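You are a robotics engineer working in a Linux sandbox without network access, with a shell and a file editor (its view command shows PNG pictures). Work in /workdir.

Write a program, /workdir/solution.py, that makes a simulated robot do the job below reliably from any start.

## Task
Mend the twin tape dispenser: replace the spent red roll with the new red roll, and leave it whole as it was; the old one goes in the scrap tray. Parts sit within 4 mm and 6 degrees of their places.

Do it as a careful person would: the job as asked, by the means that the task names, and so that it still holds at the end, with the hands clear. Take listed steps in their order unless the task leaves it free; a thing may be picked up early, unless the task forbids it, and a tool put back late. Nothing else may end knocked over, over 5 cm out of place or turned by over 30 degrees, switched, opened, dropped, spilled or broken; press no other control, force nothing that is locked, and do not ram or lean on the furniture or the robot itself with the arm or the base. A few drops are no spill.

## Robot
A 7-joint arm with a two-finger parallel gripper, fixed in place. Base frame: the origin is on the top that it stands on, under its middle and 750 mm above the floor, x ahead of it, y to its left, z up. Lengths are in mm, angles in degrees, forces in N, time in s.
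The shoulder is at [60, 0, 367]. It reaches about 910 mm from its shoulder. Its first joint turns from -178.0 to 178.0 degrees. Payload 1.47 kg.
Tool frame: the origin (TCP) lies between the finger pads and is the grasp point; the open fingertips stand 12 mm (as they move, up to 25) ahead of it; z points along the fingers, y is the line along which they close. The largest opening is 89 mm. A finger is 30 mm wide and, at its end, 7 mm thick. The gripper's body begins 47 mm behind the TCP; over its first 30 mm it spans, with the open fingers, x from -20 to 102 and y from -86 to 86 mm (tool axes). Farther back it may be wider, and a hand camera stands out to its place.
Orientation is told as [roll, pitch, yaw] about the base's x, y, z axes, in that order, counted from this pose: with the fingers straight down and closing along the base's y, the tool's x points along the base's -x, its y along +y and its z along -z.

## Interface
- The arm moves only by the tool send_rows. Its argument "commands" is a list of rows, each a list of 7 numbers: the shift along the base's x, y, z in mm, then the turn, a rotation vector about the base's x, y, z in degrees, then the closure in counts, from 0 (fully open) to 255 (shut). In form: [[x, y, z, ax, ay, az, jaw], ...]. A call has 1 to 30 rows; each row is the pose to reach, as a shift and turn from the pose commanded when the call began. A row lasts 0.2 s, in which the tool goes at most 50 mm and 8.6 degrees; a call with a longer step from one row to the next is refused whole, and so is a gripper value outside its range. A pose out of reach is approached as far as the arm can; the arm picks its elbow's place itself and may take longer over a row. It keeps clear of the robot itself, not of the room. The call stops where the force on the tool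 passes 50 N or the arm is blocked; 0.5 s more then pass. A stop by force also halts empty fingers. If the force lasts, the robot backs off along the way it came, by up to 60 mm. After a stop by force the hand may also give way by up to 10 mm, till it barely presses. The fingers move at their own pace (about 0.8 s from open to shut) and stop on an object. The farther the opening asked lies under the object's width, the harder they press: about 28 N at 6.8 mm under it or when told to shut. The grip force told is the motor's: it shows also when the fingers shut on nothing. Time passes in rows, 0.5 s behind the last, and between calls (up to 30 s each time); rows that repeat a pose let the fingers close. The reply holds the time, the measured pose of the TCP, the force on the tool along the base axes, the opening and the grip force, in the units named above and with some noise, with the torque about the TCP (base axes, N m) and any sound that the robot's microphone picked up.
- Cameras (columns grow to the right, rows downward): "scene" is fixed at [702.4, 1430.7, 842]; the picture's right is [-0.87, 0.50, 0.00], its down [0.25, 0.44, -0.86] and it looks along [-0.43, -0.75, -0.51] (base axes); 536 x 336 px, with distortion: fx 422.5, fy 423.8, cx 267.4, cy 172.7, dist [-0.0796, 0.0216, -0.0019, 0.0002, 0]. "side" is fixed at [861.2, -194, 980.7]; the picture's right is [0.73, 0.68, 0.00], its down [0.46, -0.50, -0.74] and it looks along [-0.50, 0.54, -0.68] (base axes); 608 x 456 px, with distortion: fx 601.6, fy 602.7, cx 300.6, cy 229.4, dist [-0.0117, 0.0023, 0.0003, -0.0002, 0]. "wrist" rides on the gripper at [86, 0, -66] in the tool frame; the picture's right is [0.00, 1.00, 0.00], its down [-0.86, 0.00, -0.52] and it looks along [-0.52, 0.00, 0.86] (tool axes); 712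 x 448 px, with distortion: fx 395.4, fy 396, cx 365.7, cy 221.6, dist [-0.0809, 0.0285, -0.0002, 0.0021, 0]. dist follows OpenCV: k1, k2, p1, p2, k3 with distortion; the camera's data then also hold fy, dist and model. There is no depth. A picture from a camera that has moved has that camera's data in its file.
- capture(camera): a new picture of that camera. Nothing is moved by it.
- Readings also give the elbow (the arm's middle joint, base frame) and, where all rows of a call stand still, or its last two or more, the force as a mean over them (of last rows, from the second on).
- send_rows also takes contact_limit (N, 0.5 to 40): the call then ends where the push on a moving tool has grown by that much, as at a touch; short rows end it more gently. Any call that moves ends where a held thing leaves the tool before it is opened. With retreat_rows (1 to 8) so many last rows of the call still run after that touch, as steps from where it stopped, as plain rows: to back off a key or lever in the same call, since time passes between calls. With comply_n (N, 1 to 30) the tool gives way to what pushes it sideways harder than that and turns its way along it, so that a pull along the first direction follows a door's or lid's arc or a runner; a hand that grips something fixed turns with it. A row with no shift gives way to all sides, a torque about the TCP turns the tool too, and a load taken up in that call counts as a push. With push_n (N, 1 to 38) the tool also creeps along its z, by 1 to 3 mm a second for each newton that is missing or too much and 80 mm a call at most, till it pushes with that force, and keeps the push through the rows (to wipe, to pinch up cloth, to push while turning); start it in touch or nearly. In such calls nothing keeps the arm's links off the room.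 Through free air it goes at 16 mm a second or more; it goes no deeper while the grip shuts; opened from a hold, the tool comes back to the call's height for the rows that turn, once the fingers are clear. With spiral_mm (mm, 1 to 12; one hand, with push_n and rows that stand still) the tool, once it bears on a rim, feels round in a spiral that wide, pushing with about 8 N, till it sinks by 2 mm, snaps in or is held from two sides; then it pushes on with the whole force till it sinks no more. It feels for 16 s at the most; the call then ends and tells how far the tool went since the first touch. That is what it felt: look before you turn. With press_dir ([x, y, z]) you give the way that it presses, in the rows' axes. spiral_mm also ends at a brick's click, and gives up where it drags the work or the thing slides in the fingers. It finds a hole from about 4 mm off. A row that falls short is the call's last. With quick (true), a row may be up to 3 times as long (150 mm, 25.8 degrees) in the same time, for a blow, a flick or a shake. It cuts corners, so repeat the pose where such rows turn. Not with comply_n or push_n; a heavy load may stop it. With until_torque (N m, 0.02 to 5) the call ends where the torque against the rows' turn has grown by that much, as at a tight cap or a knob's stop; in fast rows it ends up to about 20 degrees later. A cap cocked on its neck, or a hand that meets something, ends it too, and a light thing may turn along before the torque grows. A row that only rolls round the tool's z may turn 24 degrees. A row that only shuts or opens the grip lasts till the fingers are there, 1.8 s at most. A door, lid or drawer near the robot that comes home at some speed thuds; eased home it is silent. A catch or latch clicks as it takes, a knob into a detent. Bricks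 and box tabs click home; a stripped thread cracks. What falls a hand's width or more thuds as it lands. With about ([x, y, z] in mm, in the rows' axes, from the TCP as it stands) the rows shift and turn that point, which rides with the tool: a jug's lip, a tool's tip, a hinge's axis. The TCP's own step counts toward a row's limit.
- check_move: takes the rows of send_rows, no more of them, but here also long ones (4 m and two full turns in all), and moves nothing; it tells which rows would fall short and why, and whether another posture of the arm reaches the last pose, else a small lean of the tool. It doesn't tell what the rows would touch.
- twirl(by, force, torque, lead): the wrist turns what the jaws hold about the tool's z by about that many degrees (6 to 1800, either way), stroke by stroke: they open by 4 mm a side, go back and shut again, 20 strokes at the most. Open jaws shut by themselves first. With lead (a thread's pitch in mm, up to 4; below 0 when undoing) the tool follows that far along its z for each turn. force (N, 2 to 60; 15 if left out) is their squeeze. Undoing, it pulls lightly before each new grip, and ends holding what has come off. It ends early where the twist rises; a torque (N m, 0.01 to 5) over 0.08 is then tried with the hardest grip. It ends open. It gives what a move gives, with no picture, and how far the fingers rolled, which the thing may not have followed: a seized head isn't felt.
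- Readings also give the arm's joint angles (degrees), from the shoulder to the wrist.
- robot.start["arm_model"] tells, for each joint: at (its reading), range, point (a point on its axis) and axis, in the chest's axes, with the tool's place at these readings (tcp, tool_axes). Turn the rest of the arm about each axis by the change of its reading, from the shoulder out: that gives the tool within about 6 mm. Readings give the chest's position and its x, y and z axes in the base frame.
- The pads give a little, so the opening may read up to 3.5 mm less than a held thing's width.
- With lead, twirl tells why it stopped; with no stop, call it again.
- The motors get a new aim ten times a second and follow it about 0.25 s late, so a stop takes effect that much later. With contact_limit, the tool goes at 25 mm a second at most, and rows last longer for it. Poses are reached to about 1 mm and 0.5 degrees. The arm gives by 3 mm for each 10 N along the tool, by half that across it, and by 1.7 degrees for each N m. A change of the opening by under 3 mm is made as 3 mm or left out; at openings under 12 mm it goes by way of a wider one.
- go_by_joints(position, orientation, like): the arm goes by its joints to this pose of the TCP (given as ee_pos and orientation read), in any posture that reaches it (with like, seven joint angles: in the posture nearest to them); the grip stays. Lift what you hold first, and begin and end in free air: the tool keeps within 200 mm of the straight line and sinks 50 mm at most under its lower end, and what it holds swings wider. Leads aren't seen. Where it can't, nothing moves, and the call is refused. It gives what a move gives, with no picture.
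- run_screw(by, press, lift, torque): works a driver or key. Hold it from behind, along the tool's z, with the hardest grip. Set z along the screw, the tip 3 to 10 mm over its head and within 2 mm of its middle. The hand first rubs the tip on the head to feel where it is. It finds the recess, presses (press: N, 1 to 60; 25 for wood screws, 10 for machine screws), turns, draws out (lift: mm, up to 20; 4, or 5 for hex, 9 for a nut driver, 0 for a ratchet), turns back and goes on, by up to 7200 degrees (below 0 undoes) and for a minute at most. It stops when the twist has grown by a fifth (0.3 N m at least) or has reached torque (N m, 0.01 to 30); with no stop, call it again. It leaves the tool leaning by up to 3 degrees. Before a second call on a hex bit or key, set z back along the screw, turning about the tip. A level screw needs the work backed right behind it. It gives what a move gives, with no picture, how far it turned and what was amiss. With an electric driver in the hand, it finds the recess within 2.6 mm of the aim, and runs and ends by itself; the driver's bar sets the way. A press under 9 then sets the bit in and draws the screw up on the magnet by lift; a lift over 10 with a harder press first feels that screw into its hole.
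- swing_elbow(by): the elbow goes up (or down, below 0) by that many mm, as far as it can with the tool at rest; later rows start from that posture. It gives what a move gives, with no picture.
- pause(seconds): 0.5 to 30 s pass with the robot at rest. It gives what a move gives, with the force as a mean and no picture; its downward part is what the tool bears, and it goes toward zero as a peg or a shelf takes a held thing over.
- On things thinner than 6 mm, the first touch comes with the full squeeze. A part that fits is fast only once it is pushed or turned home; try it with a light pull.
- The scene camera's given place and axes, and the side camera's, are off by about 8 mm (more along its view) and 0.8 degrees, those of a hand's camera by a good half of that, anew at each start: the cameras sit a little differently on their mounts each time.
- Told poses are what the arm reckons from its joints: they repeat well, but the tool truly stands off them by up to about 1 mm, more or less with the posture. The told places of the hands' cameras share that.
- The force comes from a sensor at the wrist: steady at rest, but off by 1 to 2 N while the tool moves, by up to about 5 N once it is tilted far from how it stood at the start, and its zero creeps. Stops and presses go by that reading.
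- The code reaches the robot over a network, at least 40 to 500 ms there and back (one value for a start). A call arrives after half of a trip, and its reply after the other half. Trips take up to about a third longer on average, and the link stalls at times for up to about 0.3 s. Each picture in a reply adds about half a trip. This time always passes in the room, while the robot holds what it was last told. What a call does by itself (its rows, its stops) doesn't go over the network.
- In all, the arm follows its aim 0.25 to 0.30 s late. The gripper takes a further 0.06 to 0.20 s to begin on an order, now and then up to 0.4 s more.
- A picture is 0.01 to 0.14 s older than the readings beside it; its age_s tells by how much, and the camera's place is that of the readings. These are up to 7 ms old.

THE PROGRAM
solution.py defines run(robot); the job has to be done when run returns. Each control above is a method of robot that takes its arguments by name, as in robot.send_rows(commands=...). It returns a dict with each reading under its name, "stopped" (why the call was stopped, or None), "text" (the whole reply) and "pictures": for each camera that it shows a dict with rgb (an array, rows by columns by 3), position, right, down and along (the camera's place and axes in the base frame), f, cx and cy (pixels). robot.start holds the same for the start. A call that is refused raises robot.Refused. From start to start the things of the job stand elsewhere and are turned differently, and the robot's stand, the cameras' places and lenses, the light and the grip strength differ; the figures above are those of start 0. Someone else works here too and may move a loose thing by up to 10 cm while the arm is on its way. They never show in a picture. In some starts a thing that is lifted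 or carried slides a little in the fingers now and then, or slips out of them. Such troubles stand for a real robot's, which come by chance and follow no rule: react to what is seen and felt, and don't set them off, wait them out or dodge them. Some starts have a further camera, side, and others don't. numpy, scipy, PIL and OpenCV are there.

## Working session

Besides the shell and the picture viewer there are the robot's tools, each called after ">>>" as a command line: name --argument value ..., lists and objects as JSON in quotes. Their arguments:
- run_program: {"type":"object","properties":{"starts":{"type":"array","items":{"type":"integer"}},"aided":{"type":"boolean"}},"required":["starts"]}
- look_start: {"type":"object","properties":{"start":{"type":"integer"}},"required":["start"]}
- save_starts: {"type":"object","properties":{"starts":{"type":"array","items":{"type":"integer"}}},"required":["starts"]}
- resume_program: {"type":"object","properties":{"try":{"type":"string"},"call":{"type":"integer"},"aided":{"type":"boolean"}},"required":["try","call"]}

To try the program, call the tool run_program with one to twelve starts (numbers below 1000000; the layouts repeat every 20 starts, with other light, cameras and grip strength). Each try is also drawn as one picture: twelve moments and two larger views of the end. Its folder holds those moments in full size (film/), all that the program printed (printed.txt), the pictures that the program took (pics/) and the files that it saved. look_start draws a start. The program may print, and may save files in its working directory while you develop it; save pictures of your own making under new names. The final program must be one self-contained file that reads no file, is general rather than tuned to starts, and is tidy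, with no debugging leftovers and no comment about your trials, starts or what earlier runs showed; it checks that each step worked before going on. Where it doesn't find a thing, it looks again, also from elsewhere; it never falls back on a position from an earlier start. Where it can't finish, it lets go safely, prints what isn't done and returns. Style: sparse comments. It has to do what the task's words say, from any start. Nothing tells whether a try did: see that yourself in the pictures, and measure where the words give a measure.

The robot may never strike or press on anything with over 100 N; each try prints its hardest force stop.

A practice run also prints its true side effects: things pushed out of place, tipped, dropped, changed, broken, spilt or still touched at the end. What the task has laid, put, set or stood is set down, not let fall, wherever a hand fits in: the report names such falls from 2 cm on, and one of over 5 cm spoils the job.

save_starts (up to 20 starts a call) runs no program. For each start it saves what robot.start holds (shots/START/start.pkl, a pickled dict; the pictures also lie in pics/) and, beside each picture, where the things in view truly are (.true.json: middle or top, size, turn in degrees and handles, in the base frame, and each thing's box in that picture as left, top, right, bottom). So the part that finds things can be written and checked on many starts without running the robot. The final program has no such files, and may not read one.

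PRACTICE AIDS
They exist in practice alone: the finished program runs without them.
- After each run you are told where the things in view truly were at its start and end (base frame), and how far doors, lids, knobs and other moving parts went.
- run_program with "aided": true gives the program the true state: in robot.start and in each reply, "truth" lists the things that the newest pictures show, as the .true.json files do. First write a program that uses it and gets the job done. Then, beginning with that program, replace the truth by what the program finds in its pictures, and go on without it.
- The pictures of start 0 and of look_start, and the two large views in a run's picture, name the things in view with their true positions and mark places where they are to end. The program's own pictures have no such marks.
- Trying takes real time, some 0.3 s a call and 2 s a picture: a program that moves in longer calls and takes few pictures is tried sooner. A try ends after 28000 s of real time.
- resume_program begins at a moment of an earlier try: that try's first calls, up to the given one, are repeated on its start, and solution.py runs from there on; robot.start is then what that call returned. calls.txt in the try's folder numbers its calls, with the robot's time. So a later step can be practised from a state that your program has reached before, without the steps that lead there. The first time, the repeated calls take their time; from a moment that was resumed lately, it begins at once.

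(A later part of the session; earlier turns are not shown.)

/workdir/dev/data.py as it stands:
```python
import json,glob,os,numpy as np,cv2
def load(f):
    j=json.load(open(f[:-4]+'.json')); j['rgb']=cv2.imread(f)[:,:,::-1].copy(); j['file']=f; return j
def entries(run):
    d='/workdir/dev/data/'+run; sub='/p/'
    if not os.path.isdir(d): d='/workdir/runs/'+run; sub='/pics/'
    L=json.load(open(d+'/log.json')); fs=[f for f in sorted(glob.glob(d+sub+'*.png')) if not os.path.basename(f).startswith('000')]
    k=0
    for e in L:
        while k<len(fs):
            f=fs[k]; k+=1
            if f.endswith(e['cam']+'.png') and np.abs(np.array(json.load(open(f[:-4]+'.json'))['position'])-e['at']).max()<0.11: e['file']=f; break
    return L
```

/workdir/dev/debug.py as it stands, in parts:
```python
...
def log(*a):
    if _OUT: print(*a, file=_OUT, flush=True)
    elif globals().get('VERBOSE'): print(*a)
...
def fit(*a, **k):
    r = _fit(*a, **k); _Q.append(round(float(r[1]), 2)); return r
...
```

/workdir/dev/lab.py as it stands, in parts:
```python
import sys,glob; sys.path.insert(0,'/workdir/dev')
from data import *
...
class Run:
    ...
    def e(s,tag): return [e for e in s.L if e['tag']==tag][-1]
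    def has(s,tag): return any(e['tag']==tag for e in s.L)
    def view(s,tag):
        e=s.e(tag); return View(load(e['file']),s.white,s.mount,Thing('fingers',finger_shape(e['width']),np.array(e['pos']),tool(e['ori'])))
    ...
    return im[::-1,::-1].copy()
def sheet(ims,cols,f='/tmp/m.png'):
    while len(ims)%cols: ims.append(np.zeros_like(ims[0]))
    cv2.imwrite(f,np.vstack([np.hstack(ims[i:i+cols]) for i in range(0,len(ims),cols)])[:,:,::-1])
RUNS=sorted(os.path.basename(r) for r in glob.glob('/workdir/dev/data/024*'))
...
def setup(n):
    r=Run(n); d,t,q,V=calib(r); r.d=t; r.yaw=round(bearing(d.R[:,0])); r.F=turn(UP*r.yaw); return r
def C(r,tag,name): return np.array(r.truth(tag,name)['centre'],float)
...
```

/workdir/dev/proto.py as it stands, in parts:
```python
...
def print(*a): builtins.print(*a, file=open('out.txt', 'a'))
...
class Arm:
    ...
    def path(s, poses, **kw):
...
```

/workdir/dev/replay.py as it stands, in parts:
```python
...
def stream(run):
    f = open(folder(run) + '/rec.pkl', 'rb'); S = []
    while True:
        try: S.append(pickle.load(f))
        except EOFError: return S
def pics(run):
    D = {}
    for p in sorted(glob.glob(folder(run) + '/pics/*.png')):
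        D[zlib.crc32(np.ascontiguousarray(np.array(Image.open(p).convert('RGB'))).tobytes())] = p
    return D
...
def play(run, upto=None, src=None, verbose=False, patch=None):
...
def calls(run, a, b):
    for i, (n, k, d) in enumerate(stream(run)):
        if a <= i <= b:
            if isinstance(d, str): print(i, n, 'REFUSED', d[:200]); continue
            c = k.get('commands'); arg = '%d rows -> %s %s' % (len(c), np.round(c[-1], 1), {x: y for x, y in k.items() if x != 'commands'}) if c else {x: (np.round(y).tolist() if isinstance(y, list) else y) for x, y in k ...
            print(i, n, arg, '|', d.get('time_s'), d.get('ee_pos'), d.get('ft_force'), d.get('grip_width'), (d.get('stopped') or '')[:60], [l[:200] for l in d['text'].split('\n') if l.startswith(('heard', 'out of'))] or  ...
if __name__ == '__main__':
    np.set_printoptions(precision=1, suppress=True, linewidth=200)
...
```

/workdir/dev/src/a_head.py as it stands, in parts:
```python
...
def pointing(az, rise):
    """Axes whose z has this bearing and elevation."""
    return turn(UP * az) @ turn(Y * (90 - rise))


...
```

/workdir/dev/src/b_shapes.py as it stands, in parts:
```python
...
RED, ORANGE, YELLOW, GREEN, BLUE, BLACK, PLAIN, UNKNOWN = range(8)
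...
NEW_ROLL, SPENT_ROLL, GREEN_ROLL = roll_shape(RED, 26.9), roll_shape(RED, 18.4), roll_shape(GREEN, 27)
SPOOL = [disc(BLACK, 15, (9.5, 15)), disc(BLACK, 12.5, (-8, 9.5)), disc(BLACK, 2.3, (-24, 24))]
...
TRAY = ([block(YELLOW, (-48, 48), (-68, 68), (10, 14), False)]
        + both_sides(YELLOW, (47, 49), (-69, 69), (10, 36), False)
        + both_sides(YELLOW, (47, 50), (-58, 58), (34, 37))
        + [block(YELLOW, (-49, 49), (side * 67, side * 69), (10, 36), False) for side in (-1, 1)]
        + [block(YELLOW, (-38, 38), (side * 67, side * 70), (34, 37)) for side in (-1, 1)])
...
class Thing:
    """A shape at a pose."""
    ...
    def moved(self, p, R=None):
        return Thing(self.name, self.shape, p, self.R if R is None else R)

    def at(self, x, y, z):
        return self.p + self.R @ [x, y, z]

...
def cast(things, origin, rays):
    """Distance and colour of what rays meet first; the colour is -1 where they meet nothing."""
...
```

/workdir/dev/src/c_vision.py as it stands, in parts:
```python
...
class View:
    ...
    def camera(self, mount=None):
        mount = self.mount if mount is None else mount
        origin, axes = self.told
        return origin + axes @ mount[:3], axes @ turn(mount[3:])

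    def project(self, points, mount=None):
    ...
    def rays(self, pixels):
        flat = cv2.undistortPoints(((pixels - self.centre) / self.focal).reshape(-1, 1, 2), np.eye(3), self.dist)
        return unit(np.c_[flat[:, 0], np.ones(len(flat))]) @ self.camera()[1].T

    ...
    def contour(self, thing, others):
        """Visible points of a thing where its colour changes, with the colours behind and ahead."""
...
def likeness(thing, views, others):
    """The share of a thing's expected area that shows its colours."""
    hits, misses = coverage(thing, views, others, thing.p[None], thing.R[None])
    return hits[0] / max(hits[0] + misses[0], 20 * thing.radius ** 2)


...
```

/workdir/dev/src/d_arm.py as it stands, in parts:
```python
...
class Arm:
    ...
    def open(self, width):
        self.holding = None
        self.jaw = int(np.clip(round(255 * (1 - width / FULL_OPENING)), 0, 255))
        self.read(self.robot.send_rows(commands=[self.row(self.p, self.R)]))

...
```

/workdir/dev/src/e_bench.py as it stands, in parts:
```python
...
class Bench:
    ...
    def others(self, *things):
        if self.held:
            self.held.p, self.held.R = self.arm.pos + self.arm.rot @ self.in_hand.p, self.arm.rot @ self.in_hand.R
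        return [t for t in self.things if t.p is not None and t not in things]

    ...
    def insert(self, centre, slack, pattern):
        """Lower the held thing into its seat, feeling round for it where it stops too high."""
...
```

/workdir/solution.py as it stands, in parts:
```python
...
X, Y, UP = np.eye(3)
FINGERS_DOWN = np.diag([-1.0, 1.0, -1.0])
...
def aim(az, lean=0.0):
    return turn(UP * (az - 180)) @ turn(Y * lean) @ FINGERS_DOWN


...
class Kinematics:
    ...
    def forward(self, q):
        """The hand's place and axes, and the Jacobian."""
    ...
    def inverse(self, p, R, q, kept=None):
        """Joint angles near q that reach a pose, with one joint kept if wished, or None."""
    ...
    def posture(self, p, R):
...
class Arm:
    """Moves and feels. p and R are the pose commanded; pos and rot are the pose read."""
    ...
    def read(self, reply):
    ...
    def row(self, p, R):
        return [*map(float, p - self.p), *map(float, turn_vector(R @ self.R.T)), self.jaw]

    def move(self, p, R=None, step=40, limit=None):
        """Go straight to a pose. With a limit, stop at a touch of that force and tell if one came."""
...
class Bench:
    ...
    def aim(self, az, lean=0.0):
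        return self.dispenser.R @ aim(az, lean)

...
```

```bash
cd /workdir; python3 dev/replay.py 028 208 216 | cut -c1-330; python3 - <<'E'
import sys; sys.path.insert(0,'dev')
from replay import *
S=stream('028')
for i in range(209,215):
    if not isinstance(S[i][2],str): print(S[i][2]['joint angles'])
print(S[214][1])
D=pics('028')
for i in (91,93,94,104): 
    print(i,S[i][0], [D[p['crc']] for p in S[i][2]['pictures'].values()])
E
```

```text
208 send_rows 11 rows -> [  8.1   8.7 -29.2   0.    0.    0.   72. ] {'contact_limit': 3.5} | 298.1 [367.9, -35.9, 91.7] [-0.4, -0.5, 0.0] 64.4  
209 send_rows 1 rows -> [  0.   0.   0.   0.   0.   0. 255.] {} | 299.9 [367.8, -36.0, 91.9] [-0.4, -0.5, 0.2] 53.6  
210 send_rows 4 rows -> [  0.   0.  25.   0.   0.   0. 255.] {} | 301.4 [367.9, -36.0, 116.9] [-0.4, -0.3, -0.2] 53.6  
211 send_rows 2 rows -> [  0.    0.   47.3   0.    0.    0.  255. ] {} | 303.2 [367.5, -36.0, 164.7] [-0.4, -0.5, -0.2] 53.6  
212 go_by_joints {'position': [393.0, -42.0, 164.0], 'orientation': [-9.0, 35.0, -149.0], 'like': [-45.0, 17.0, 2.0, 147.0, -112.0, -38.0, 39.0]} | 304.9 [393.4, -41.7, 164.3] [-0.5, -0.3, -0.3] 53.6  
213 go_by_joints {'position': [419.0, -48.0, 164.0], 'orientation': [2.0, 25.0, -165.0], 'like': [-36.0, 4.0, 5.0, 152.0, -106.0, -17.0, 64.0]} | 306.3 [419.0, -46.6, 164.0] [0.2, 0.3, -0.4] 53.6  
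214 go_by_joints REFUSED it found no way there; nothing moved
215 send_rows 4 rows -> [  0.   0.  30.   0.  -0.  -0. 255.] {} | 307.9 [418.6, -47.7, 194.0] [-0.5, -0.1, -0.4] 53.6  
216 go_by_joints REFUSED it found no way there; nothing moved
[-60.7, 49.8, 1.7, 146.6, -95.7, -52.5, -19.2]
[-60.1, 44.1, 1.5, 148.8, -97.9, -53.3, -14.9]
[-58.7, 33.3, 0.8, 151.2, -103.0, -55.5, -5.0]
[-43.0, 16.6, -0.4, 147.2, -111.1, -38.6, 39.1]
[-32.6, 3.8, 2.7, 151.9, -106.4, -16.8, 65.0]
{'position': [469.86214084381845, -59.09927843478363, 164.17606169235358], 'orientation': [5.321368045992248, 15.974577633311176, 153.6629600045414], 'like': [-4.692795888073602, 2.1686445640447203, -3.279605836022231, 149.65715148950378, -34.686335710152136, 17.606796160933666, 51.35019503503495]}
91 go_by_joints []
93 go_by_joints []
94 capture ['/workdir/runs/028_start106/pics/115_wrist.png']
104 capture ['/workdir/runs/028_start106/pics/127_wrist.png']
```

```bash
cd /workdir; cat dev/src/[a-d]*.py > solution.py; cat >> solution.py <<'E'
def run(robot):
    np.set_printoptions(precision=1, suppress=True, linewidth=200)
    a = Arm(robot); a.jaw = 255; k = a.kinematics
    print(k.range.tolist())
    p = np.array([469.86214084381845, -59.09927843478363, 164.17606169235358]); o = [5.321368045992248, 15.974577633311176, 153.6629600045414]
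    R = Rotation.from_euler("xyz", o, degrees=True).as_matrix() @ FINGERS_DOWN
    print(robot.check_move(commands=[a.row(p, R)])["text"])
    q0 = a.joints
    for like in ([-4.7, 2.17, -3.28, 149.66, -34.69, 17.6, 51.35], None):
        try:
            r = robot.go_by_joints(position=p.tolist(), orientation=o, **({'like': like} if like else {})); print('ok', like, r['joint angles']); break
        except robot.Refused as e: print('refused', like, e)
    q1 = np.array([-4.7, 2.17, -3.28, 149.66, -34.69, 17.6, 51.35])
    for q in np.linspace(q0, q1, 6): print(q, k.forward(q)[0], k.forward(q)[1][:, 2] * 100)
E
```

```text
(no output)
```

>>> resume_program --try "028_start106" --call 213 --aided true

```text
start 106: the program ran to its end; ended at 307 s after 3 calls; force stops 0; side effects: red roll is still touched; picture: runs/029_start106/film.png
truly, at the start (base frame, mm): ribbed spool middle [441.0, -30.0, 54.0], turned -26.0 degrees; ribbed spool middle [379.0, -30.0, 54.0], turned -23.0 degrees; green roll middle [441.0, -30.0, 54.0], turned -26.0 degrees; spool clip middle [441.0, -30.0, 74.0], turned 0.0 degrees; red roll middle [295.0, -97.0, 20.0], turned 78.0 degrees; spool clip middle [379.0, -30.0, 74.0], turned 0.0 degrees; dust hood middle [410.0, -29.0, 77.0], turned 0.0 degrees; spent red roll middle [379.0, -30.0, 54.0], turned -23.0 degrees; scrap tray top [572.0, -40.0, 14.0], turned 0.0 degrees; twin tape dispenser middle [410.0, -50.0, 37.0], turned 0.0 degrees; tape work board middle [430.0, -30.0, 5.0], turned 0.0 degrees; scrap tray middle [572.0, -40.0, 24.0], turned 0.0 degrees
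truly, at the end (base frame, mm): ribbed spool middle [441.0, -30.0, 54.0], turned 89.0 degrees; ribbed spool middle [416.0, -47.0, 143.0], turned 34.0 degrees; green roll middle [441.0, -30.0, 54.0], turned 89.0 degrees; spool clip middle [441.0, -29.0, 74.0], turned 0.0 degrees; red roll middle [416.0, -47.0, 143.0], turned 45.0 degrees; spool clip middle [710.0, -110.0, 25.0], turned 0.0 degrees; dust hood middle [685.0, 12.0, 35.0], turned 90.0 degrees; spent red roll middle [573.0, -3.0, 24.0], turned 58.0 degrees; scrap tray top [572.0, -40.0, 14.0], turned 0.0 degrees; twin tape dispenser middle [410.0, -50.0, 37.0], turned 0.0 degrees; tape work board middle [430.0, -30.0, 5.0], turned 0.0 degrees; scrap tray middle [572.0, -40.0, 24.0], turned 0.0 degrees; tape dispenser middle [224.0, 134.0, 22.0], turned 1.0 degrees; tape spool middle [224.0, 148.0, 33.0], turned 28.0 degrees; nearly used-up tape roll middle [221.0, 148.0, 33.0], turned 16.0 degrees; full tape roll middle [393.0, 217.0, 6.0], turned 0.0 degrees
truly, parts that move: top pedestal drawer slides from 0 (shut) to 405 (open) mm: 0 at the start, 0 to 0 on the way, 0 at the end
[[-175.0, 175.0], [-116.0, 118.0], [-175.0, 175.0], [-3.0, 181.0], [-175.0, 175.0], [-95.0, 178.0], [-175.0, 175.0]]
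every row is in reach
refused [-4.7, 2.17, -3.28, 149.66, -34.69, 17.6, 51.35] it found no way there; nothing moved
refused None it found no way there; nothing moved
[ -32.6    3.8    2.7  151.9 -106.4  -16.8   65. ] [419.4 -46.4 164.2] [ 41.7   8.3 -90.5]
[-27.    3.5   1.5 151.5 -92.1  -9.9  62.3] [453.  -57.2 169.1] [ 44.7  -2.1 -89.4]
[-21.4   3.1   0.3 151.  -77.7  -3.   59.5] [474.3 -66.8 172.5] [ 43.4 -11.2 -89.4]
[-15.9   2.8  -0.9 150.6 -63.4   3.8  56.8] [483.4 -72.2 173. ] [ 38.5 -17.9 -90.5]
[-10.3   2.5  -2.1 150.1 -49.   10.7  54.1] [481.3 -70.4 170. ] [ 30.6 -21.2 -92.8]
[ -4.7   2.2  -3.3 149.7 -34.7  17.6  51.4] [469.8 -59.1 164.2] [ 20.4 -20.5 -95.7]
```

```bash
cd /workdir; cat dev/src/[a-d]*.py > solution.py; cat >> solution.py <<'E'
def run(robot):
    np.set_printoptions(precision=1, suppress=True, linewidth=200)
    a = Arm(robot); a.jaw = 255; k = a.kinematics
    def go(tag, p, R, like):
        o = Rotation.from_matrix(R @ FINGERS_DOWN).as_euler("xyz", degrees=True)
        try:
            r = a.read(robot.go_by_joints(position=p.tolist(), orientation=o.tolist(), like=like.tolist())); print('ok', tag, like, r['joint angles']); a.p, a.R = p, R; return True
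        except robot.Refused as e: print('refused', tag, like, e)
    q0 = a.joints; q1 = np.array([-4.7, 2.17, -3.28, 149.66, -34.69, 17.6, 51.35])
    for t in (0.75, 0.5, 0.25, 0.1):
        q = q0 + (q1 - q0) * t
        if go(t, *k.forward(q)[:2], q): go('back', *k.forward(q0)[:2], q0)
    p, R = k.forward(q1)[:2]
    if go('high', p + UP * 60, R, k.inverse(p + UP * 60, R, q1)): go('back', *k.forward(q0)[:2], q0)
    a.move(p, R); print(a.joints, a.pos - p)
    p = np.array([572, -73, 164.]); R = aim(-90, -33); go('end', p, R, k.posture(p, R))
E
```

```text
(no output)
```

>>> resume_program --try "028_start106" --call 213 --aided true

```text
start 106: the program ran to its end; ended at 316 s after 10 calls; force stops 0; side effects: red roll is still touched; picture: runs/030_start106/film.png
truly, at the start (base frame, mm): ribbed spool middle [441.0, -30.0, 54.0], turned -26.0 degrees; ribbed spool middle [379.0, -30.0, 54.0], turned -23.0 degrees; green roll middle [441.0, -30.0, 54.0], turned -26.0 degrees; spool clip middle [441.0, -30.0, 74.0], turned 0.0 degrees; red roll middle [295.0, -97.0, 20.0], turned 78.0 degrees; spool clip middle [379.0, -30.0, 74.0], turned 0.0 degrees; dust hood middle [410.0, -29.0, 77.0], turned 0.0 degrees; spent red roll middle [379.0, -30.0, 54.0], turned -23.0 degrees; scrap tray top [572.0, -40.0, 14.0], turned 0.0 degrees; twin tape dispenser middle [410.0, -50.0, 37.0], turned 0.0 degrees; tape work board middle [430.0, -30.0, 5.0], turned 0.0 degrees; scrap tray middle [572.0, -40.0, 24.0], turned 0.0 degrees
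truly, at the end (base frame, mm): ribbed spool middle [441.0, -30.0, 54.0], turned 89.0 degrees; ribbed spool middle [463.0, -56.0, 143.0], turned -9.0 degrees; green roll middle [441.0, -30.0, 54.0], turned 89.0 degrees; spool clip middle [441.0, -29.0, 74.0], turned 0.0 degrees; red roll middle [463.0, -56.0, 143.0], turned 4.0 degrees; spool clip middle [710.0, -110.0, 25.0], turned 0.0 degrees; dust hood middle [685.0, 12.0, 35.0], turned 90.0 degrees; spent red roll middle [573.0, -3.0, 24.0], turned 58.0 degrees; scrap tray top [572.0, -40.0, 14.0], turned 0.0 degrees; twin tape dispenser middle [410.0, -50.0, 37.0], turned 0.0 degrees; tape work board middle [430.0, -30.0, 5.0], turned 0.0 degrees; scrap tray middle [572.0, -40.0, 24.0], turned 0.0 degrees; full tape roll middle [393.0, 217.0, 6.0], turned 0.0 degrees; tape dispenser middle [224.0, 134.0, 22.0], turned 1.0 degrees; tape spool middle [224.0, 148.0, 33.0], turned 28.0 degrees; nearly used-up tape roll middle [221.0, 148.0, 33.0], turned 16.0 degrees
refused 0.75 [-11.7   2.6  -1.8 150.2 -52.6   9.   54.8] it found no way there; nothing moved
ok 0.5 [-18.6   3.   -0.3 150.8 -70.5   0.4  58.2] [-27.9, 3.0, 9.4, 150.5, -71.1, 1.4, 58.9]
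ok back [ -32.6    3.8    2.7  151.9 -106.4  -16.8   65. ] [-31.7, 4.0, 1.8, 151.2, -108.7, -17.1, 67.3]
ok 0.25 [-25.6   3.4   1.2 151.3 -88.5  -8.2  61.6] [-28.8, 3.9, 4.4, 149.8, -95.1, -8.2, 68.0]
ok back [ -32.6    3.8    2.7  151.9 -106.4  -16.8   65. ] [-30.8, 3.5, 0.8, 152.2, -106.1, -16.9, 64.6]
ok 0.1 [-29.8   3.6   2.1 151.7 -99.2 -13.4  63.6] [-29.6, 3.7, 2.0, 151.0, -101.5, -13.4, 66.0]
ok back [ -32.6    3.8    2.7  151.9 -106.4  -16.8   65. ] [-30.2, 4.0, 0.3, 151.2, -108.2, -17.2, 66.8]
refused high [ -3.8  -8.1  -1.8 148.7 -23.4  28.2  41.1] it found no way there; nothing moved
[  47.1   32.4  -62.3  121.8 -144.1  -32.1  170.4] [ 0.1  0.3 -0.5]
refused end [-19.8  30.1   0.  106.4  35.8  61.2  47.6] it found no way there; nothing moved
```

```bash
cd /workdir; ls runs; for r in runs/02[2-4]_start106 runs/02[2-4]_start8 runs/02[2-4]_start108 runs/02[2-4]_start103; do [ -f $r/out.txt ] && echo == $r && grep -A14 '^TURN' $r/out.txt | cut -c1-170; done; grep -h 'refused\|found no way' runs/*/out.txt runs/*/printed.txt | cut -c1-250 | sort | uniq -c | head -20
```

```text
002_start0
003_start0
004_start0
005_start0
006_start0
007_start0
008_start0
009_start0
009_start8
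010_start0
010_start8
011_start0
012_start8
013_start0
013_start8
014_start0
014_start8
015_start0
016_start0
016_start8
017_start0
018_start0
019_start0
020_start0
021_start0
022_start0
023_start101
023_start103
023_start104
023_start106
023_start108
023_start112
023_start113
023_start114
023_start115
023_start16
024_start0
024_start103
024_start108
024_start113
024_start115
024_start16
025_start106
026_start114
027_start106
028_start106
029_start106
030_start106
== runs/023_start106
TURN
      go [-22.  -1.  -1. 150.  32.  51. -76.] [-15.  -0.  -8. 150.  32.  51. -75.]
      go [ -47.    4.    0.  158.   67.   63. -160.] [ -45.    4.   -3.  158.   67.   63. -160.]
   p2 near 187.2 red roll [375.0, -26.0, 74.0] 158.0 0
      closed 54.0 27.8 [-0.5 -0.5  0.5]
   p2 up 193.3 in hand [-10.1  -0.2  17.4] yaw 158.0 tilt 0 w 54.0 j [-40.1, 2.6, 1.0, 159.3, 74.6, 60.1, -158.8]
      go [-29.  19.   0. 132.  57.  59. -57.] [-28.  18.   0. 132.  57.  59. -57.]
      go [-21.  33.   0. 105.  36.  60.  46.] [-20.  33.  -0. 106.  36.  60.  46.]
   p1 low 200.5 in hand [-10.    1.7  18.9] yaw 0.0 tilt 90 w 54.0 j [-20.7, 43.8, 0.8, 103.0, 39.4, 52.7, 40.3]
   new stands 205.5 red roll [570.0, -64.0, 41.0] 0.0 90
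   new stands2 208.8 red roll [570.0, -64.0, 41.0] 0.0 90
   face near 209.9 red roll [570.0, -64.0, 41.0] 0.0 90
      closed 19.2 28.7 [-0.2 -0.2  0.1]
   face up 214.7 in hand [ 1.8 -0.5 41.4] yaw 1.0 tilt 88 w 19.2 j [-8.7, 20.2, 1.6, 117.9, -0.8, 42.1, -6.4]
   face over 217.5 in hand [-0.1 -0.3 42.5] yaw -89.0 tilt 88 w 19.2 j [-3.9, -11.6, -1.5, 158.4, -0.6, 33.4, 85.1]
== runs/023_start108
== runs/024_start108
TURN
      go [-17. -10.  -0. 160.  34.  50. -72.] [-15. -10.  -2. 160.  33.  50. -72.]
      go [ -48.   -7.    0.  171.   68.   62. -162.] [ -41.   -7.   -7.  171.   68.   61. -162.]
   p2 near 186.1 red roll [327.0, 24.0, 74.0] -174.0 0
      closed 53.6 27.9 [-0.2  0.3  0.4]
   p2 up 194.1 in hand [-9.9  0.2 16.8] yaw -174.0 tilt 0 w 53.6 j [65.0, 61.7, -92.4, 171.9, 101.1, 116.5, -161.1]
      go [  47.   36.  -81.  155.   80.   96. -123.] [  47.   33.  -80.  156.   79.   93. -123.]
      go [ 36.  40. -69. 142.  74. 100. -92.] [ 34.  36. -67. 142.  72.  97. -91.]
      go [ 16.  36. -46. 124.  60.  93. -37.] [ 14.  34. -44. 124.  59.  92. -36.]
      go [ -0.  29. -23. 118.  49.  77.   7.] [ -1.  28. -22. 118.  48.  76.   8.]
      go [-16.  23.   0. 121.  40.  54.  44.] [-16.  24.  -0. 121.  41.  54.  44.]
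   p1 low 203.4 in hand [-10.5   0.2  16.6] yaw 0.0 tilt 90 w 53.6 j [-17.0, 35.8, 1.7, 118.4, 45.6, 45.8, 36.3]
   new stands 208.6 red roll [523.0, -14.0, 41.0] 0.0 90
   new stands2 211.6 red roll [523.0, -14.0, 41.0] 0.0 90
   face near 212.5 red roll [523.0, -14.0, 41.0] 0.0 90
== runs/023_start103
TURN
      go [-49.  15.  -0. 129.  23.  58. -91.] [-48.  15.  -1. 129.  24.  58. -91.]
      go [ -67.   26.    0.  123.   47.   76. -154.] [ -67.   26.    0.  124.   47.   76. -153.]
   p2 near 215.7 red roll [375.0, -226.0, 74.0] -93.0 0
      closed 54.1 27.6 [ 2.2 -0.1  0.1]
   p2 up 222.8 in hand [-10.1   0.3  17. ] yaw -93.0 tilt 0 w 54.1 j [-64.8, 23.5, 2.6, 127.8, 50.5, 72.5, -152.8]
      go [-50.  36.   1. 103.  39.  74. -56.] [-49.  36.   0. 103.  40.  74. -56.]
      go [-39.  52.   0.  72.  26.  80.  41.] [-38.  52.  -0.  71.  26.  80.  41.]
   p1 low 230.8 in hand [-9.9 -0.5 17.6] yaw -179.0 tilt 91 w 54.1 j [-38.2, 61.2, -0.2, 69.5, 26.9, 73.4, 38.1]
   new stands 236.8 red roll [575.0, -264.0, 41.0] -180.0 90
   new stands2 241.1 red roll [575.0, -264.0, 41.0] -180.0 90
   face near 242.7 red roll [575.0, -264.0, 41.0] -180.0 90
      closed 19.0 27.9 [-0.4 -0.2  0. ]
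   face up 248.3 in hand [ 0.8  0.1 41.9] yaw 178.0 tilt 89 w 19.0 j [-27.7, 31.0, 0.5, 101.0, -0.2, 48.1, -27.1]
   face over 251.5 in hand [-1.  -0.9 48.1] yaw 90.0 tilt 90 w 18.7 j [-31.5, 1.4, -4.3, 143.9, 0.7, 35.1, 53.6]
== runs/024_start103
TURN
      go [-49.  15.   0. 129.  23.  58. -91.] [-49.  15.   0. 129.  23.  58. -91.]
      go [ -67.   26.    0.  123.   47.   76. -154.] [ -68.   26.    1.  124.   47.   76. -154.]
   p2 near 238.9 red roll [375.0, -226.0, 74.0] -93.0 0
      closed 54.1 27.1 [2.2 0.2 0.1]
   p2 up 246.1 in hand [-10.3   0.9  16.9] yaw -93.0 tilt 0 w 54.1 j [-65.1, 23.5, 2.9, 127.8, 50.5, 72.4, -152.8]
      go [-50.  36.   1. 103.  39.  74. -56.] [-50.  36.   1. 103.  40.  74. -56.]
      go [-39.  52.   0.  72.  26.  80.  41.] [-38.  52.  -0.  72.  26.  80.  41.]
   p1 low 253.9 in hand [-10.2  -0.1  17.5] yaw -179.0 tilt 90 w 54.1 j [-38.2, 61.1, -0.1, 69.6, 26.7, 73.0, 38.4]
   new stands 259.8 red roll [574.0, -264.0, 41.0] 180.0 90
   new stands2 264.1 red roll [574.0, -264.0, 41.0] 180.0 90
   face near 265.7 red roll [574.0, -264.0, 41.0] 180.0 90
      closed 18.7 27.5 [ 0.  -0.1  0.1]
   face up 271.3 in hand [ 0.8  0.2 41.8] yaw 179.0 tilt 89 w 18.7 j [-28.0, 30.9, 0.9, 101.1, -0.7, 48.1, -26.8]
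   face over 274.4 in hand [ 0.   0.2 42.2] yaw 88.0 tilt 89 w 18.7 j [-32.8, 1.2, -3.2, 144.1, 0.4, 34.8, 53.4]
      1 !! TROUBLE 214 306.3 it found no way there; nothing moved ['seat_roll', 'bring_to_stand', 'stand_in_tray', 'lower_onto', 'travel', 'swing', 'call', 'call', '_answer']
      1 !! TROUBLE 243 347.2 it found no way there; nothing moved ['seat_roll', 'bring_to_stand', 'stand_in_tray', 'lower_onto', 'travel', 'swing', 'call', 'call', '_answer']
      1 !! TROUBLE 269 384.6 it found no way there; nothing moved ['seat_roll', 'bring_to_stand', 'stand_in_tray', 'lower_onto', 'travel', 'swing', 'call', 'call', '_answer']
      1 !! TROUBLE 295 422.7 it found no way there; nothing moved ['seat_roll', 'bring_to_stand', 'stand_in_tray', 'lower_onto', 'travel', 'swing', 'call', 'call', '_answer']
      1 !! TROUBLE 320 459.8 it found no way there; nothing moved ['seat_roll', 'bring_to_stand', 'stand_in_tray', 'lower_onto', 'travel', 'swing', 'call', 'call', '_answer']
      1 FAILED refused it found no way there; nothing moved [-18.2, 27.4, 0.8, 119.0, 44.5, 56.4, 39.4] [ -14.   21.    0.  135.   82.   51. -149.]
      1 FAILED refused it found no way there; nothing moved [57.7, 44.7, 3.1, 88.8, 32.3, 70.8, 42.7] [  61.   35.    0.  111.   64.   61. -141.]
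      2 Refused: it found no way there; nothing moved
      1 Stopped, since it found no way there; nothing moved. Not done: seat the new roll; put the clip back; leave the spent roll in the tray; put the hood back; bring the hand clear.
      1 refused 0.75 [-11.7   2.6  -1.8 150.2 -52.6   9.   54.8] it found no way there; nothing moved
      1 refused None it found no way there; nothing moved
      1 refused [ 230. -100.  190.] [-30. -51.   0. 180.  -0.  51. -30.] it found no way there; nothing moved
      1 refused [-4.7, 2.17, -3.28, 149.66, -34.69, 17.6, 51.35] it found no way there; nothing moved
      1 refused [164. 520. 138.] [  61.   35.    0.  111.   64.   61. -141.] it found no way there; nothing moved
      1 refused end [-19.8  30.1   0.  106.4  35.8  61.2  47.6] it found no way there; nothing moved
      1 refused high [ -3.8  -8.1  -1.8 148.7 -23.4  28.2  41.1] it found no way there; nothing moved
      6 seat_roll: it found no way there; nothing moved
```

```bash
cd /workdir; cat > dev/show.py <<'E'
"""show.py run calls... : montage of captures with the model's contours drawn (state at that call)"""
import sys, cv2; sys.path.insert(0, '/workdir/dev')
from replay import *
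def overlay(G, view, things, scale=1.0, gamma=0.8, rgb=None):
    img = np.clip(view.rgb, 0, 1.0) ** gamma * 255; img = cv2.resize(img.astype(np.uint8), None, fx=scale, fy=scale, interpolation=cv2.INTER_CUBIC)
    for t in things:
        if t.p is None: continue
        try: px = view.contour(t, [o for o in things if o is not t and o.p is not None])[1]
        except Exception as e: continue
        for u, v in (px + 0.5) * scale - 0.5: cv2.circle(img, (int(round(u)), int(round(v))), 0 if scale < 1.5 else 1, (0, 255, 255), -1)
    return img
def collect(run, wanted, src=None):
    out = {}
    def patch(G):
        look = G['Bench'].look
        def f(s):
            v = look(s)
            if s.robot.n in wanted: out[s.robot.n] = (v, [t.moved(t.p) for t in s.others()])
            return v
        G['Bench'].look = f
    G = play(run, max(wanted) , src, patch=patch)
    return G, out
def sheet(imgs, cols, path='/tmp/m.png'):
    h, w = max(i.shape[0] for i in imgs), max(i.shape[1] for i in imgs); rows = -(-len(imgs) // cols)
    M = np.zeros((rows * h, cols * w, 3), np.uint8)
    for k, i in enumerate(imgs): M[k // cols * h:k // cols * h + i.shape[0], k % cols * w:k % cols * w + i.shape[1]] = i
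    Image.fromarray(M).save(path)
if __name__ == '__main__':
    run, cols, scale = sys.argv[1], int(sys.argv[2]), float(sys.argv[3]); wanted = [int(a) for a in sys.argv[4:]]
    G, out = collect(run, wanted); imgs = []
    for n in wanted:
        if n in out:
            i = overlay(G, *out[n], scale); cv2.putText(i, str(n), (5, 20), 0, 0.6, (255, 0, 255), 2); imgs.append(i)
        else: print('no capture at', n)
    sheet(imgs, cols)
E
python3 dev/replay.py 028 88 104 | grep -v send_rows | cut -c1-100; python3 dev/show.py 028 2 1 92 94 98 104
```

```text
90 go_by_joints {'position': [590.0, -73.0, 123.0], 'orientation': [0.0, -0.0, -180.0], 'like': [-9.
91 go_by_joints {'position': [607.0, -80.0, 150.0], 'orientation': [0.0, 0.0, 90.0], 'like': [-8.0, 
92 capture {'camera': 'wrist'} | None None None None  
93 go_by_joints {'position': [537.0, -81.0, 150.0], 'orientation': [0.0, 0.0, 90.0], 'like': [-10.0,
94 capture {'camera': 'wrist'} | None None None None  
95 go_by_joints {'position': [319.0, -31.0, 290.0], 'orientation': [0.0, 0.0, 90.0], 'like': [-7.0, 
96 capture {'camera': 'wrist'} | None None None None  
97 go_by_joints {'position': [589.0, -29.0, 150.0], 'orientation': [0.0, 0.0, -180.0], 'like': [-3.0
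98 capture {'camera': 'wrist'} | None None None None  
99 go_by_joints {'position': [589.0, -99.0, 150.0], 'orientation': [0.0, 0.0, -180.0], 'like': [-11.
100 capture {'camera': 'wrist'} | None None None None  
101 check_move 2 rows -> [ -15.8   17.4 -110.2   30.    29.7  -87.7  121. ] {} | None None None None
103 go_by_joints {'position': [573.0, -94.0, 79.0], 'orientation': [0.0, -38.0, 89.0], 'like': [-23.
104 capture {'camera': 'wrist'} | None None None None  
stop: end 105
```

View /tmp/m.png

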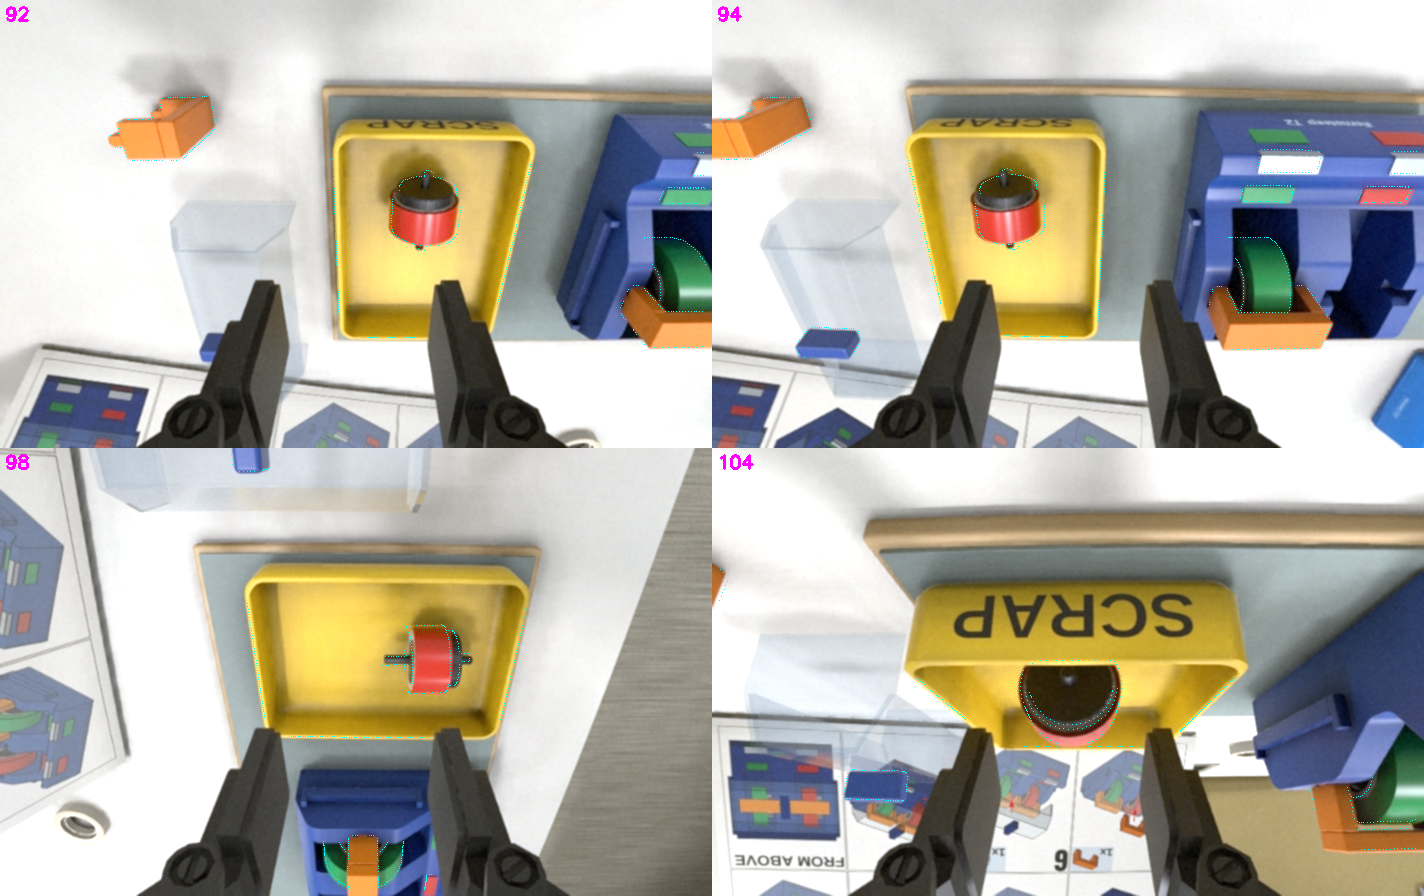

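```bash
cd /workdir; cat > /tmp/t.py <<'E'
import sys; sys.path.insert(0,'dev')
from show import *
G,out=collect('028',[92,94,98,100,104]); globals().update({k:v for k,v in G.items() if not k.startswith('__')})
def maskimg(v):
    im=np.zeros(v.rgb.shape,np.uint8)+200
    for c,col in ((YELLOW,(255,255,0)),(RED,(255,0,0)),(ORANGE,(255,140,0)),(GREEN,(0,200,0)),(BLUE,(0,0,255)),(BLACK,(0,0,0))): im[v.masks[c]>0]=col
    return im
imgs=[]
for ns in ((92,94),(98,100),(104,)):
    V=[out[n][0] for n in ns]; T=out[ns[-1]][1]; t=[x for x in T if x.name=='spent roll'][0]; O=[x for x in T if x is not t]
    f,sh=fit(t,V,O,[4,4,3,6,6,6],10); print(ns,sh,likeness(f,V,O),f.p,f.bottom)
    v=V[0]; u,w=v.project(t.p)[0].astype(int); c=lambda im: cv2.resize(im[w-70:w+70,u-70:u+70],None,fx=3,fy=3,interpolation=cv2.INTER_NEAREST)
    imgs+= [c((np.clip(v.rgb,0,1)**0.7*255).astype(np.uint8)), c(maskimg(v))]
    u,w=v.project(t.at(8,0,15))[0].astype(int); print(v.rgb[w,u]*100)
sheet(imgs[::2]+imgs[1::2],3)
E
python3 /tmp/t.py
```

```text
stop: end 105
(92, 94) 0.6071428571428571 0.7025920873124147 [574.2 -66.4  34.2] 15.78833690222708
[23.2 23.4 24. ]
(98, 100) 0.797945205479452 0.8170731707317073 [574.3 -65.2  33.4] 14.881561122426412
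[76.5 20.8 17.1]
(104,) 0.7028985507246377 0.45890410958904104 [574.3 -65.5  33.3] 14.860893026961001
[81.2 66.  14.4]
```

View /tmp/m.png

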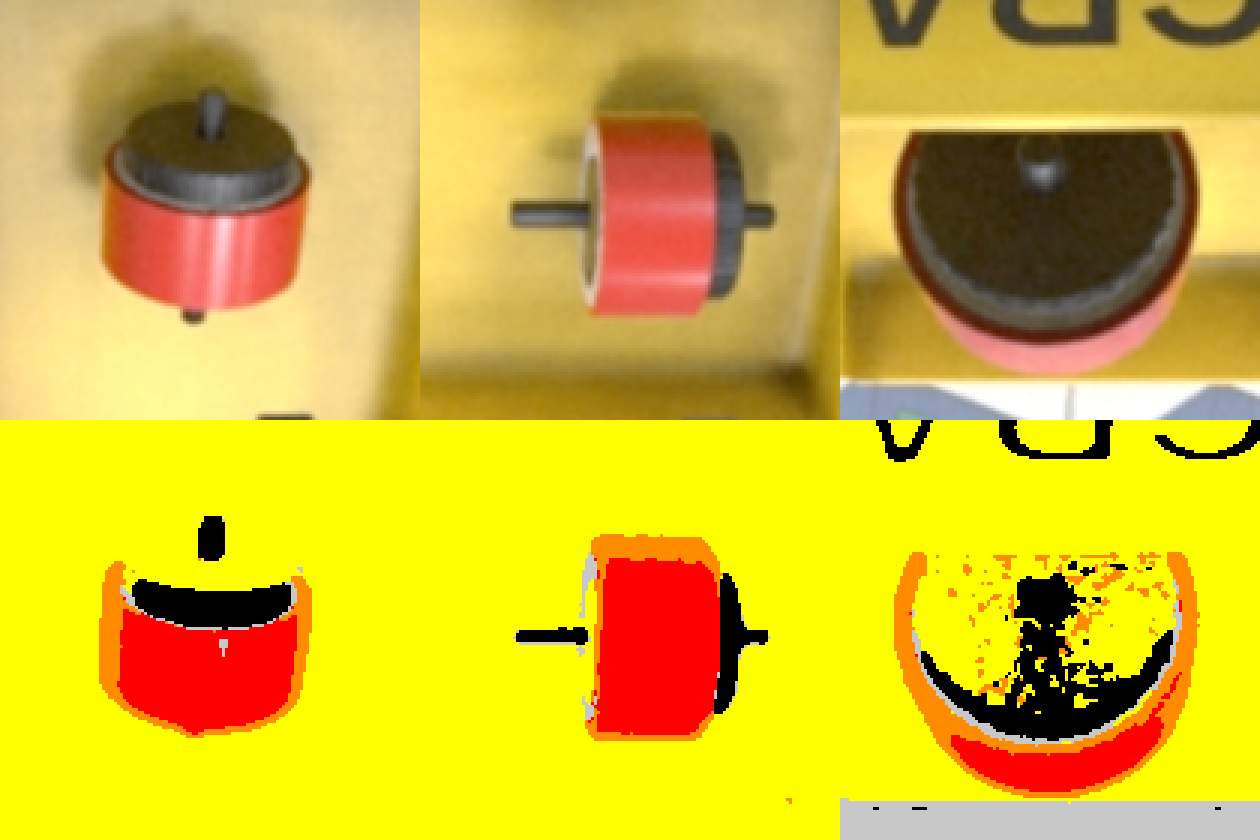

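```bash
cd /workdir; cat dev/lab.py | head -70; python3 - <<'E'
import json
L=json.load(open('/workdir/dev/data/024_start0/log.json')); print([e['tag'] for e in L])
E
```

```text
import sys,glob; sys.path.insert(0,'/workdir/dev')
from data import *
exec(''.join(open(f).read() for f in sorted(glob.glob('/workdir/dev/src/[abc]_*.py'))))
np.set_printoptions(precision=1,suppress=True,linewidth=200)
def tool(ori): return Rotation.from_euler('xyz',ori,degrees=True).as_matrix()@FINGERS_DOWN
class Run:
    def __init__(s,name):
        s.name=name; s.L=entries(name); s.mount=np.zeros(6)
        s.white=np.mean([white_of(load(e['file'])['rgb']) for e in s.L if e['tag'] in('over0','over2')],0)
    def e(s,tag): return [e for e in s.L if e['tag']==tag][-1]
    def has(s,tag): return any(e['tag']==tag for e in s.L)
    def view(s,tag):
        e=s.e(tag); return View(load(e['file']),s.white,s.mount,Thing('fingers',finger_shape(e['width']),np.array(e['pos']),tool(e['ori'])))
    def truth(s,tag,name,near=None):
        k=s.L.index(s.e(tag))
        for e in s.L[k::-1]:
            c=[t for t in e['truth'] if t['name']==name and 'centre' in t]
            if name in('ribbed spool','spool clip'):
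                g=s.truth(tag,'green roll')['centre']; c=[t for t in c if np.hypot(t['centre'][0]-g[0],t['centre'][1]-g[1])>8 or t['centre'][2]>78]
            if c: return c[0]
    def disp(s,tag):
        t=s.truth(tag,'twin tape dispenser'); return Thing('d',DISPENSER,np.r_[t['centre'][:2],0.],turn(UP*t['yaw']))
COL=np.array([(255,0,0),(255,140,0),(255,255,0),(0,255,0),(0,80,255),(255,0,255),(255,255,255),(0,255,255),(0,0,0)])
def draw(v,things,others=(),crop=None,scale=2,masks=False):
    im=np.clip(v.rgb,0,1.3)/1.3; im=(im**0.75*255).astype(np.uint8)
    if masks:
        for c in range(6): im[v.masks[c]>0]=COL[c]
    im=cv2.resize(im,None,fx=scale,fy=scale,interpolation=cv2.INTER_CUBIC)
    for t in things:
        o=[x for x in list(things)+list(others) if x is not t]
        for p in v.contour(t,o)[1]: cv2.circle(im,tuple(np.rint((p+.5)*scale-.5).astype(int)),0 if scale<2 else 1,(0,255,255),-1)
    if crop is not None:
        c=np.rint(v.project(crop[0])[0]*scale).astype(int); w,h=crop[1]; im=np.pad(im,((h,h),(w,w),(0,0)))
        c=np.clip(c,0,v.size*scale).astype(int); im=im[c[1]+h-h//2:c[1]+h+h//2,c[0]+w-w//2:c[0]+w+w//2]
    return im[::-1,::-1].copy()
def sheet(ims,cols,f='/tmp/m.png'):
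    while len(ims)%cols: ims.append(np.zeros_like(ims[0]))
    cv2.imwrite(f,np.vstack([np.hstack(ims[i:i+cols]) for i in range(0,len(ims),cols)])[:,:,::-1])
RUNS=sorted(os.path.basename(r) for r in glob.glob('/workdir/dev/data/024*'))
CAL=['cal0','cal1','cal2','cal3','cal4']
def calib(r,tags=CAL):
    d=r.disp('cal0'); V=[r.view(t) for t in tags]
    t,q=fit(d,V,[],[5,5,0.5,.1,.1,2],24,calibrate=True); return d,t,q,V
def dims(obs,knots,round_=False,calibrate=False,sig=1.5):
    """obs: list of (thing, views, others, play). knots: 3 lists (|x| or radius, y, z)."""
    M=[[v.edges(t,o,0) for v in V] for t,V,o,_ in obs]; n=[len(k) for k in knots]; N=sum(n); per=12 if calibrate else 6
    def warp(P,d):
        dx,dy,dz=np.split(d,np.cumsum(n)[:2]); Q=P.copy()
        if round_:
            r=np.hypot(P[:,0],P[:,1]); Q[:,:2]*=(1+np.interp(r,knots[0],dx)/r)[:,None]
        else:
            Q[:,0]+=np.sign(P[:,0])*np.interp(abs(P[:,0]),knots[0],dx)
            Q[:,1]+=np.interp(P[:,1],knots[1],dy) if min(knots[1])<0 else np.sign(P[:,1])*np.interp(abs(P[:,1]),knots[1],dy)
        Q[:,2]+=np.interp(P[:,2],knots[2],dz); return Q
    def res(x):
        out=[x[:N]/sig]
        for k,((t,V,o,play),Ms) in enumerate(zip(obs,M)):
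            s=x[N+per*k:N+per*k+per]; R=turn(s[3:6])@t.R; p=t.p+s[:3]; out.append(s[:6]/play)
            m=V[0].mount+s[6:] if calibrate else None
            if calibrate: out.append(m/[4,4,8,.5,.5,.5])
            for v,(l,px,nn,_) in zip(V,Ms):
                if len(l): out.append(((v.project(warp(l,x[:N])@R.T+p,m)-px)*nn).sum(1)*0.7)
        return np.concatenate(out)
    s=least_squares(res,np.zeros(N+per*len(obs)),loss='soft_l1',f_scale=0.7,max_nfev=15)
    print('rms before/after',np.abs(res(s.x*0)).mean().round(3),np.abs(s.fun).mean().round(3))
    for k,d in zip(knots,np.split(s.x[:N],np.cumsum(n)[:2])): print('  ',[ (a,round(a+b,2)) for a,b in zip(k,d.tolist())])
    return s.x[N:].reshape(len(obs),-1)
def setup(n):
    r=Run(n); d,t,q,V=calib(r); r.d=t; r.yaw=round(bearing(d.R[:,0])); r.F=turn(UP*r.yaw); return r
def C(r,tag,name): return np.array(r.truth(tag,name)['centre'],float)
['scene0', 'over0', 'over1', 'over2', 'cal0', 'cal1', 'cal2', 'cal3', 'cal4', 'hood near', 'hood grip', 'hood up', 'hood low', 'hood parked', 'clip top', 'clip far', 'clip near', 'clip grip', 'clip up', 'clip low', 'clip parked', 'old far', 'old near', 'old grip', 'old up', 'tray', 'old low', 'old stands', 'old stands2', 'p1 near', 'p1 up', 'p2 low', 'p2 popped', 'spool stands', 'new far', 'new near', 'fail', 'fail2', 'fail3']
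```

```bash
cd /workdir; cat > /tmp/t.py <<'E'
import sys; sys.path.insert(0,'dev')
from lab import *
for n in RUNS:
    r=setup(n)
    for tag in ('old stands2','p1 near','spool stands','spool near','new stands2'):
        if not r.has(tag): continue
        v=r.view(tag); tray=Thing('t',TRAY,np.r_[C(r,tag,'scrap tray')[:2],0],r.F)
        if tag.startswith('spool'): T=[Thing('s',SPOOL,C(r,tag,'ribbed spool')),Thing('r',SPENT_ROLL,C(r,tag,'spent red roll'))]
        elif tag.startswith('new'): T=[Thing('r',NEW_ROLL+SPOOL,C(r,tag,'red roll'),r.F@pointing(-90,0)),Thing('r',SPENT_ROLL,C(r,tag,'spent red roll'))]
        else: T=[Thing('r',SPENT_ROLL+SPOOL,C(r,tag,'spent red roll'),r.F@pointing(-90,0))]
        px=np.mgrid[0:448,0:712].reshape(2,-1).T[:,::-1].astype(float); col=cast(T+[tray]+v.fingers,v.camera()[0],v.rays(px))[1].reshape(448,712)
        val=v.rgb.max(2); ch=val-v.rgb.min(2); s=''
        for c in (BLACK,YELLOW,RED):
            m=cv2.erode((col==c).astype(np.uint8),np.ones((7,7)))>0
            if c==BLACK: m&=ch>0.085
            if c==YELLOW: m&=v.masks[YELLOW]>0
            s+=' | %d n%d %s'%(c,m.sum(),(np.percentile(val[m],[50,90,99] if c==BLACK else [0.3,2,10])*100).round().astype(int) if m.sum()>5 else '')
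        print(n[4:],tag,s)
E
python3 /tmp/t.py
```

```text
start0 old stands2  | 5 n1201 [19 21 23] | 2 n46467 [35 47 58] | 0 n2498 [54 68 78]
start0 p1 near  | 5 n2859 [12 15 43] | 2 n45819 [17 23 42] | 0 n474 [24 25 28]
start0 spool stands  | 5 n300 [29 43 57] | 2 n42222 [25 33 46] | 0 n194 [44 44 47]
start103 old stands2  | 5 n1045 [21 23 24] | 2 n45084 [34 48 61] | 0 n2448 [77 80 84]
start103 p1 near  | 5 n3436 [13 15 72] | 2 n43285 [21 26 48] | 0 n517 [22 24 25]
start103 spool stands  | 5 n147 [48 69 79] | 2 n42429 [26 35 52] | 0 n187 [27 28 30]
start103 spool near  | 5 n629 [23 36 47] | 2 n70190 [27 36 51] | 0 n1454 [46 47 49]
start103 new stands2  | 5 n37 [19 30 31] | 2 n41569 [30 41 52] | 0 n5455 [51 53 58]
start108 old stands2  | 5 n902 [19 20 22] | 2 n44181 [33 44 56] | 0 n2437 [75 78 82]
start108 p1 near  | 5 n4222 [13 16 19] | 2 n44207 [15 19 42] | 0 n607 [22 24 28]
start108 spool stands  | 5 n24 [36 38 39] | 2 n41127 [24 31 43] | 0 n272 [22 23 26]
start108 spool near  | 5 n509 [16 26 36] | 2 n67919 [23 31 43] | 0 n1356 [35 36 38]
start108 new stands2  | 5 n85 [22 33 38] | 2 n40961 [29 38 45] | 0 n5344 [44 46 54]
start113 old stands2  | 5 n1008 [22 24 26] | 2 n46489 [36 47 62] | 0 n2558 [76 77 83]
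start113 p1 near  | 5 n4231 [13 15 51] | 2 n46229 [19 25 50] | 0 n634 [22 23 25]
start113 spool stands  | 5 n4  | 2 n42084 [24 31 44] | 0 n280 [31 32 36]
start115 old stands2  | 5 n882 [17 19 21] | 2 n38254 [34 44 55] | 0 n2078 [62 73 79]
start115 p1 near  | 5 n1924 [11 13 63] | 2 n35535 [13 17 36] | 0 n505 [19 20 26]
start115 spool stands  | 5 n160 [23 28 31] | 2 n36402 [23 29 40] | 0 n222 [32 34 41]
start115 spool near  | 5 n301 [16 21 26] | 2 n57763 [21 27 40] | 0 n1123 [31 32 34]
start115 new stands2  | 5 n1  | 2 n36449 [29 35 42] | 0 n4603 [39 41 50]
start16 old stands2  | 5 n1083 [16 18 20] | 2 n42043 [28 39 53] | 0 n2303 [39 53 72]
start16 p1 near  | 5 n3475 [12 14 96] | 2 n38949 [14 17 35] | 0 n476 [18 18 19]
start16 spool stands  | 5 n0  | 2 n40221 [25 31 44] | 0 n188 [22 25 29]
```

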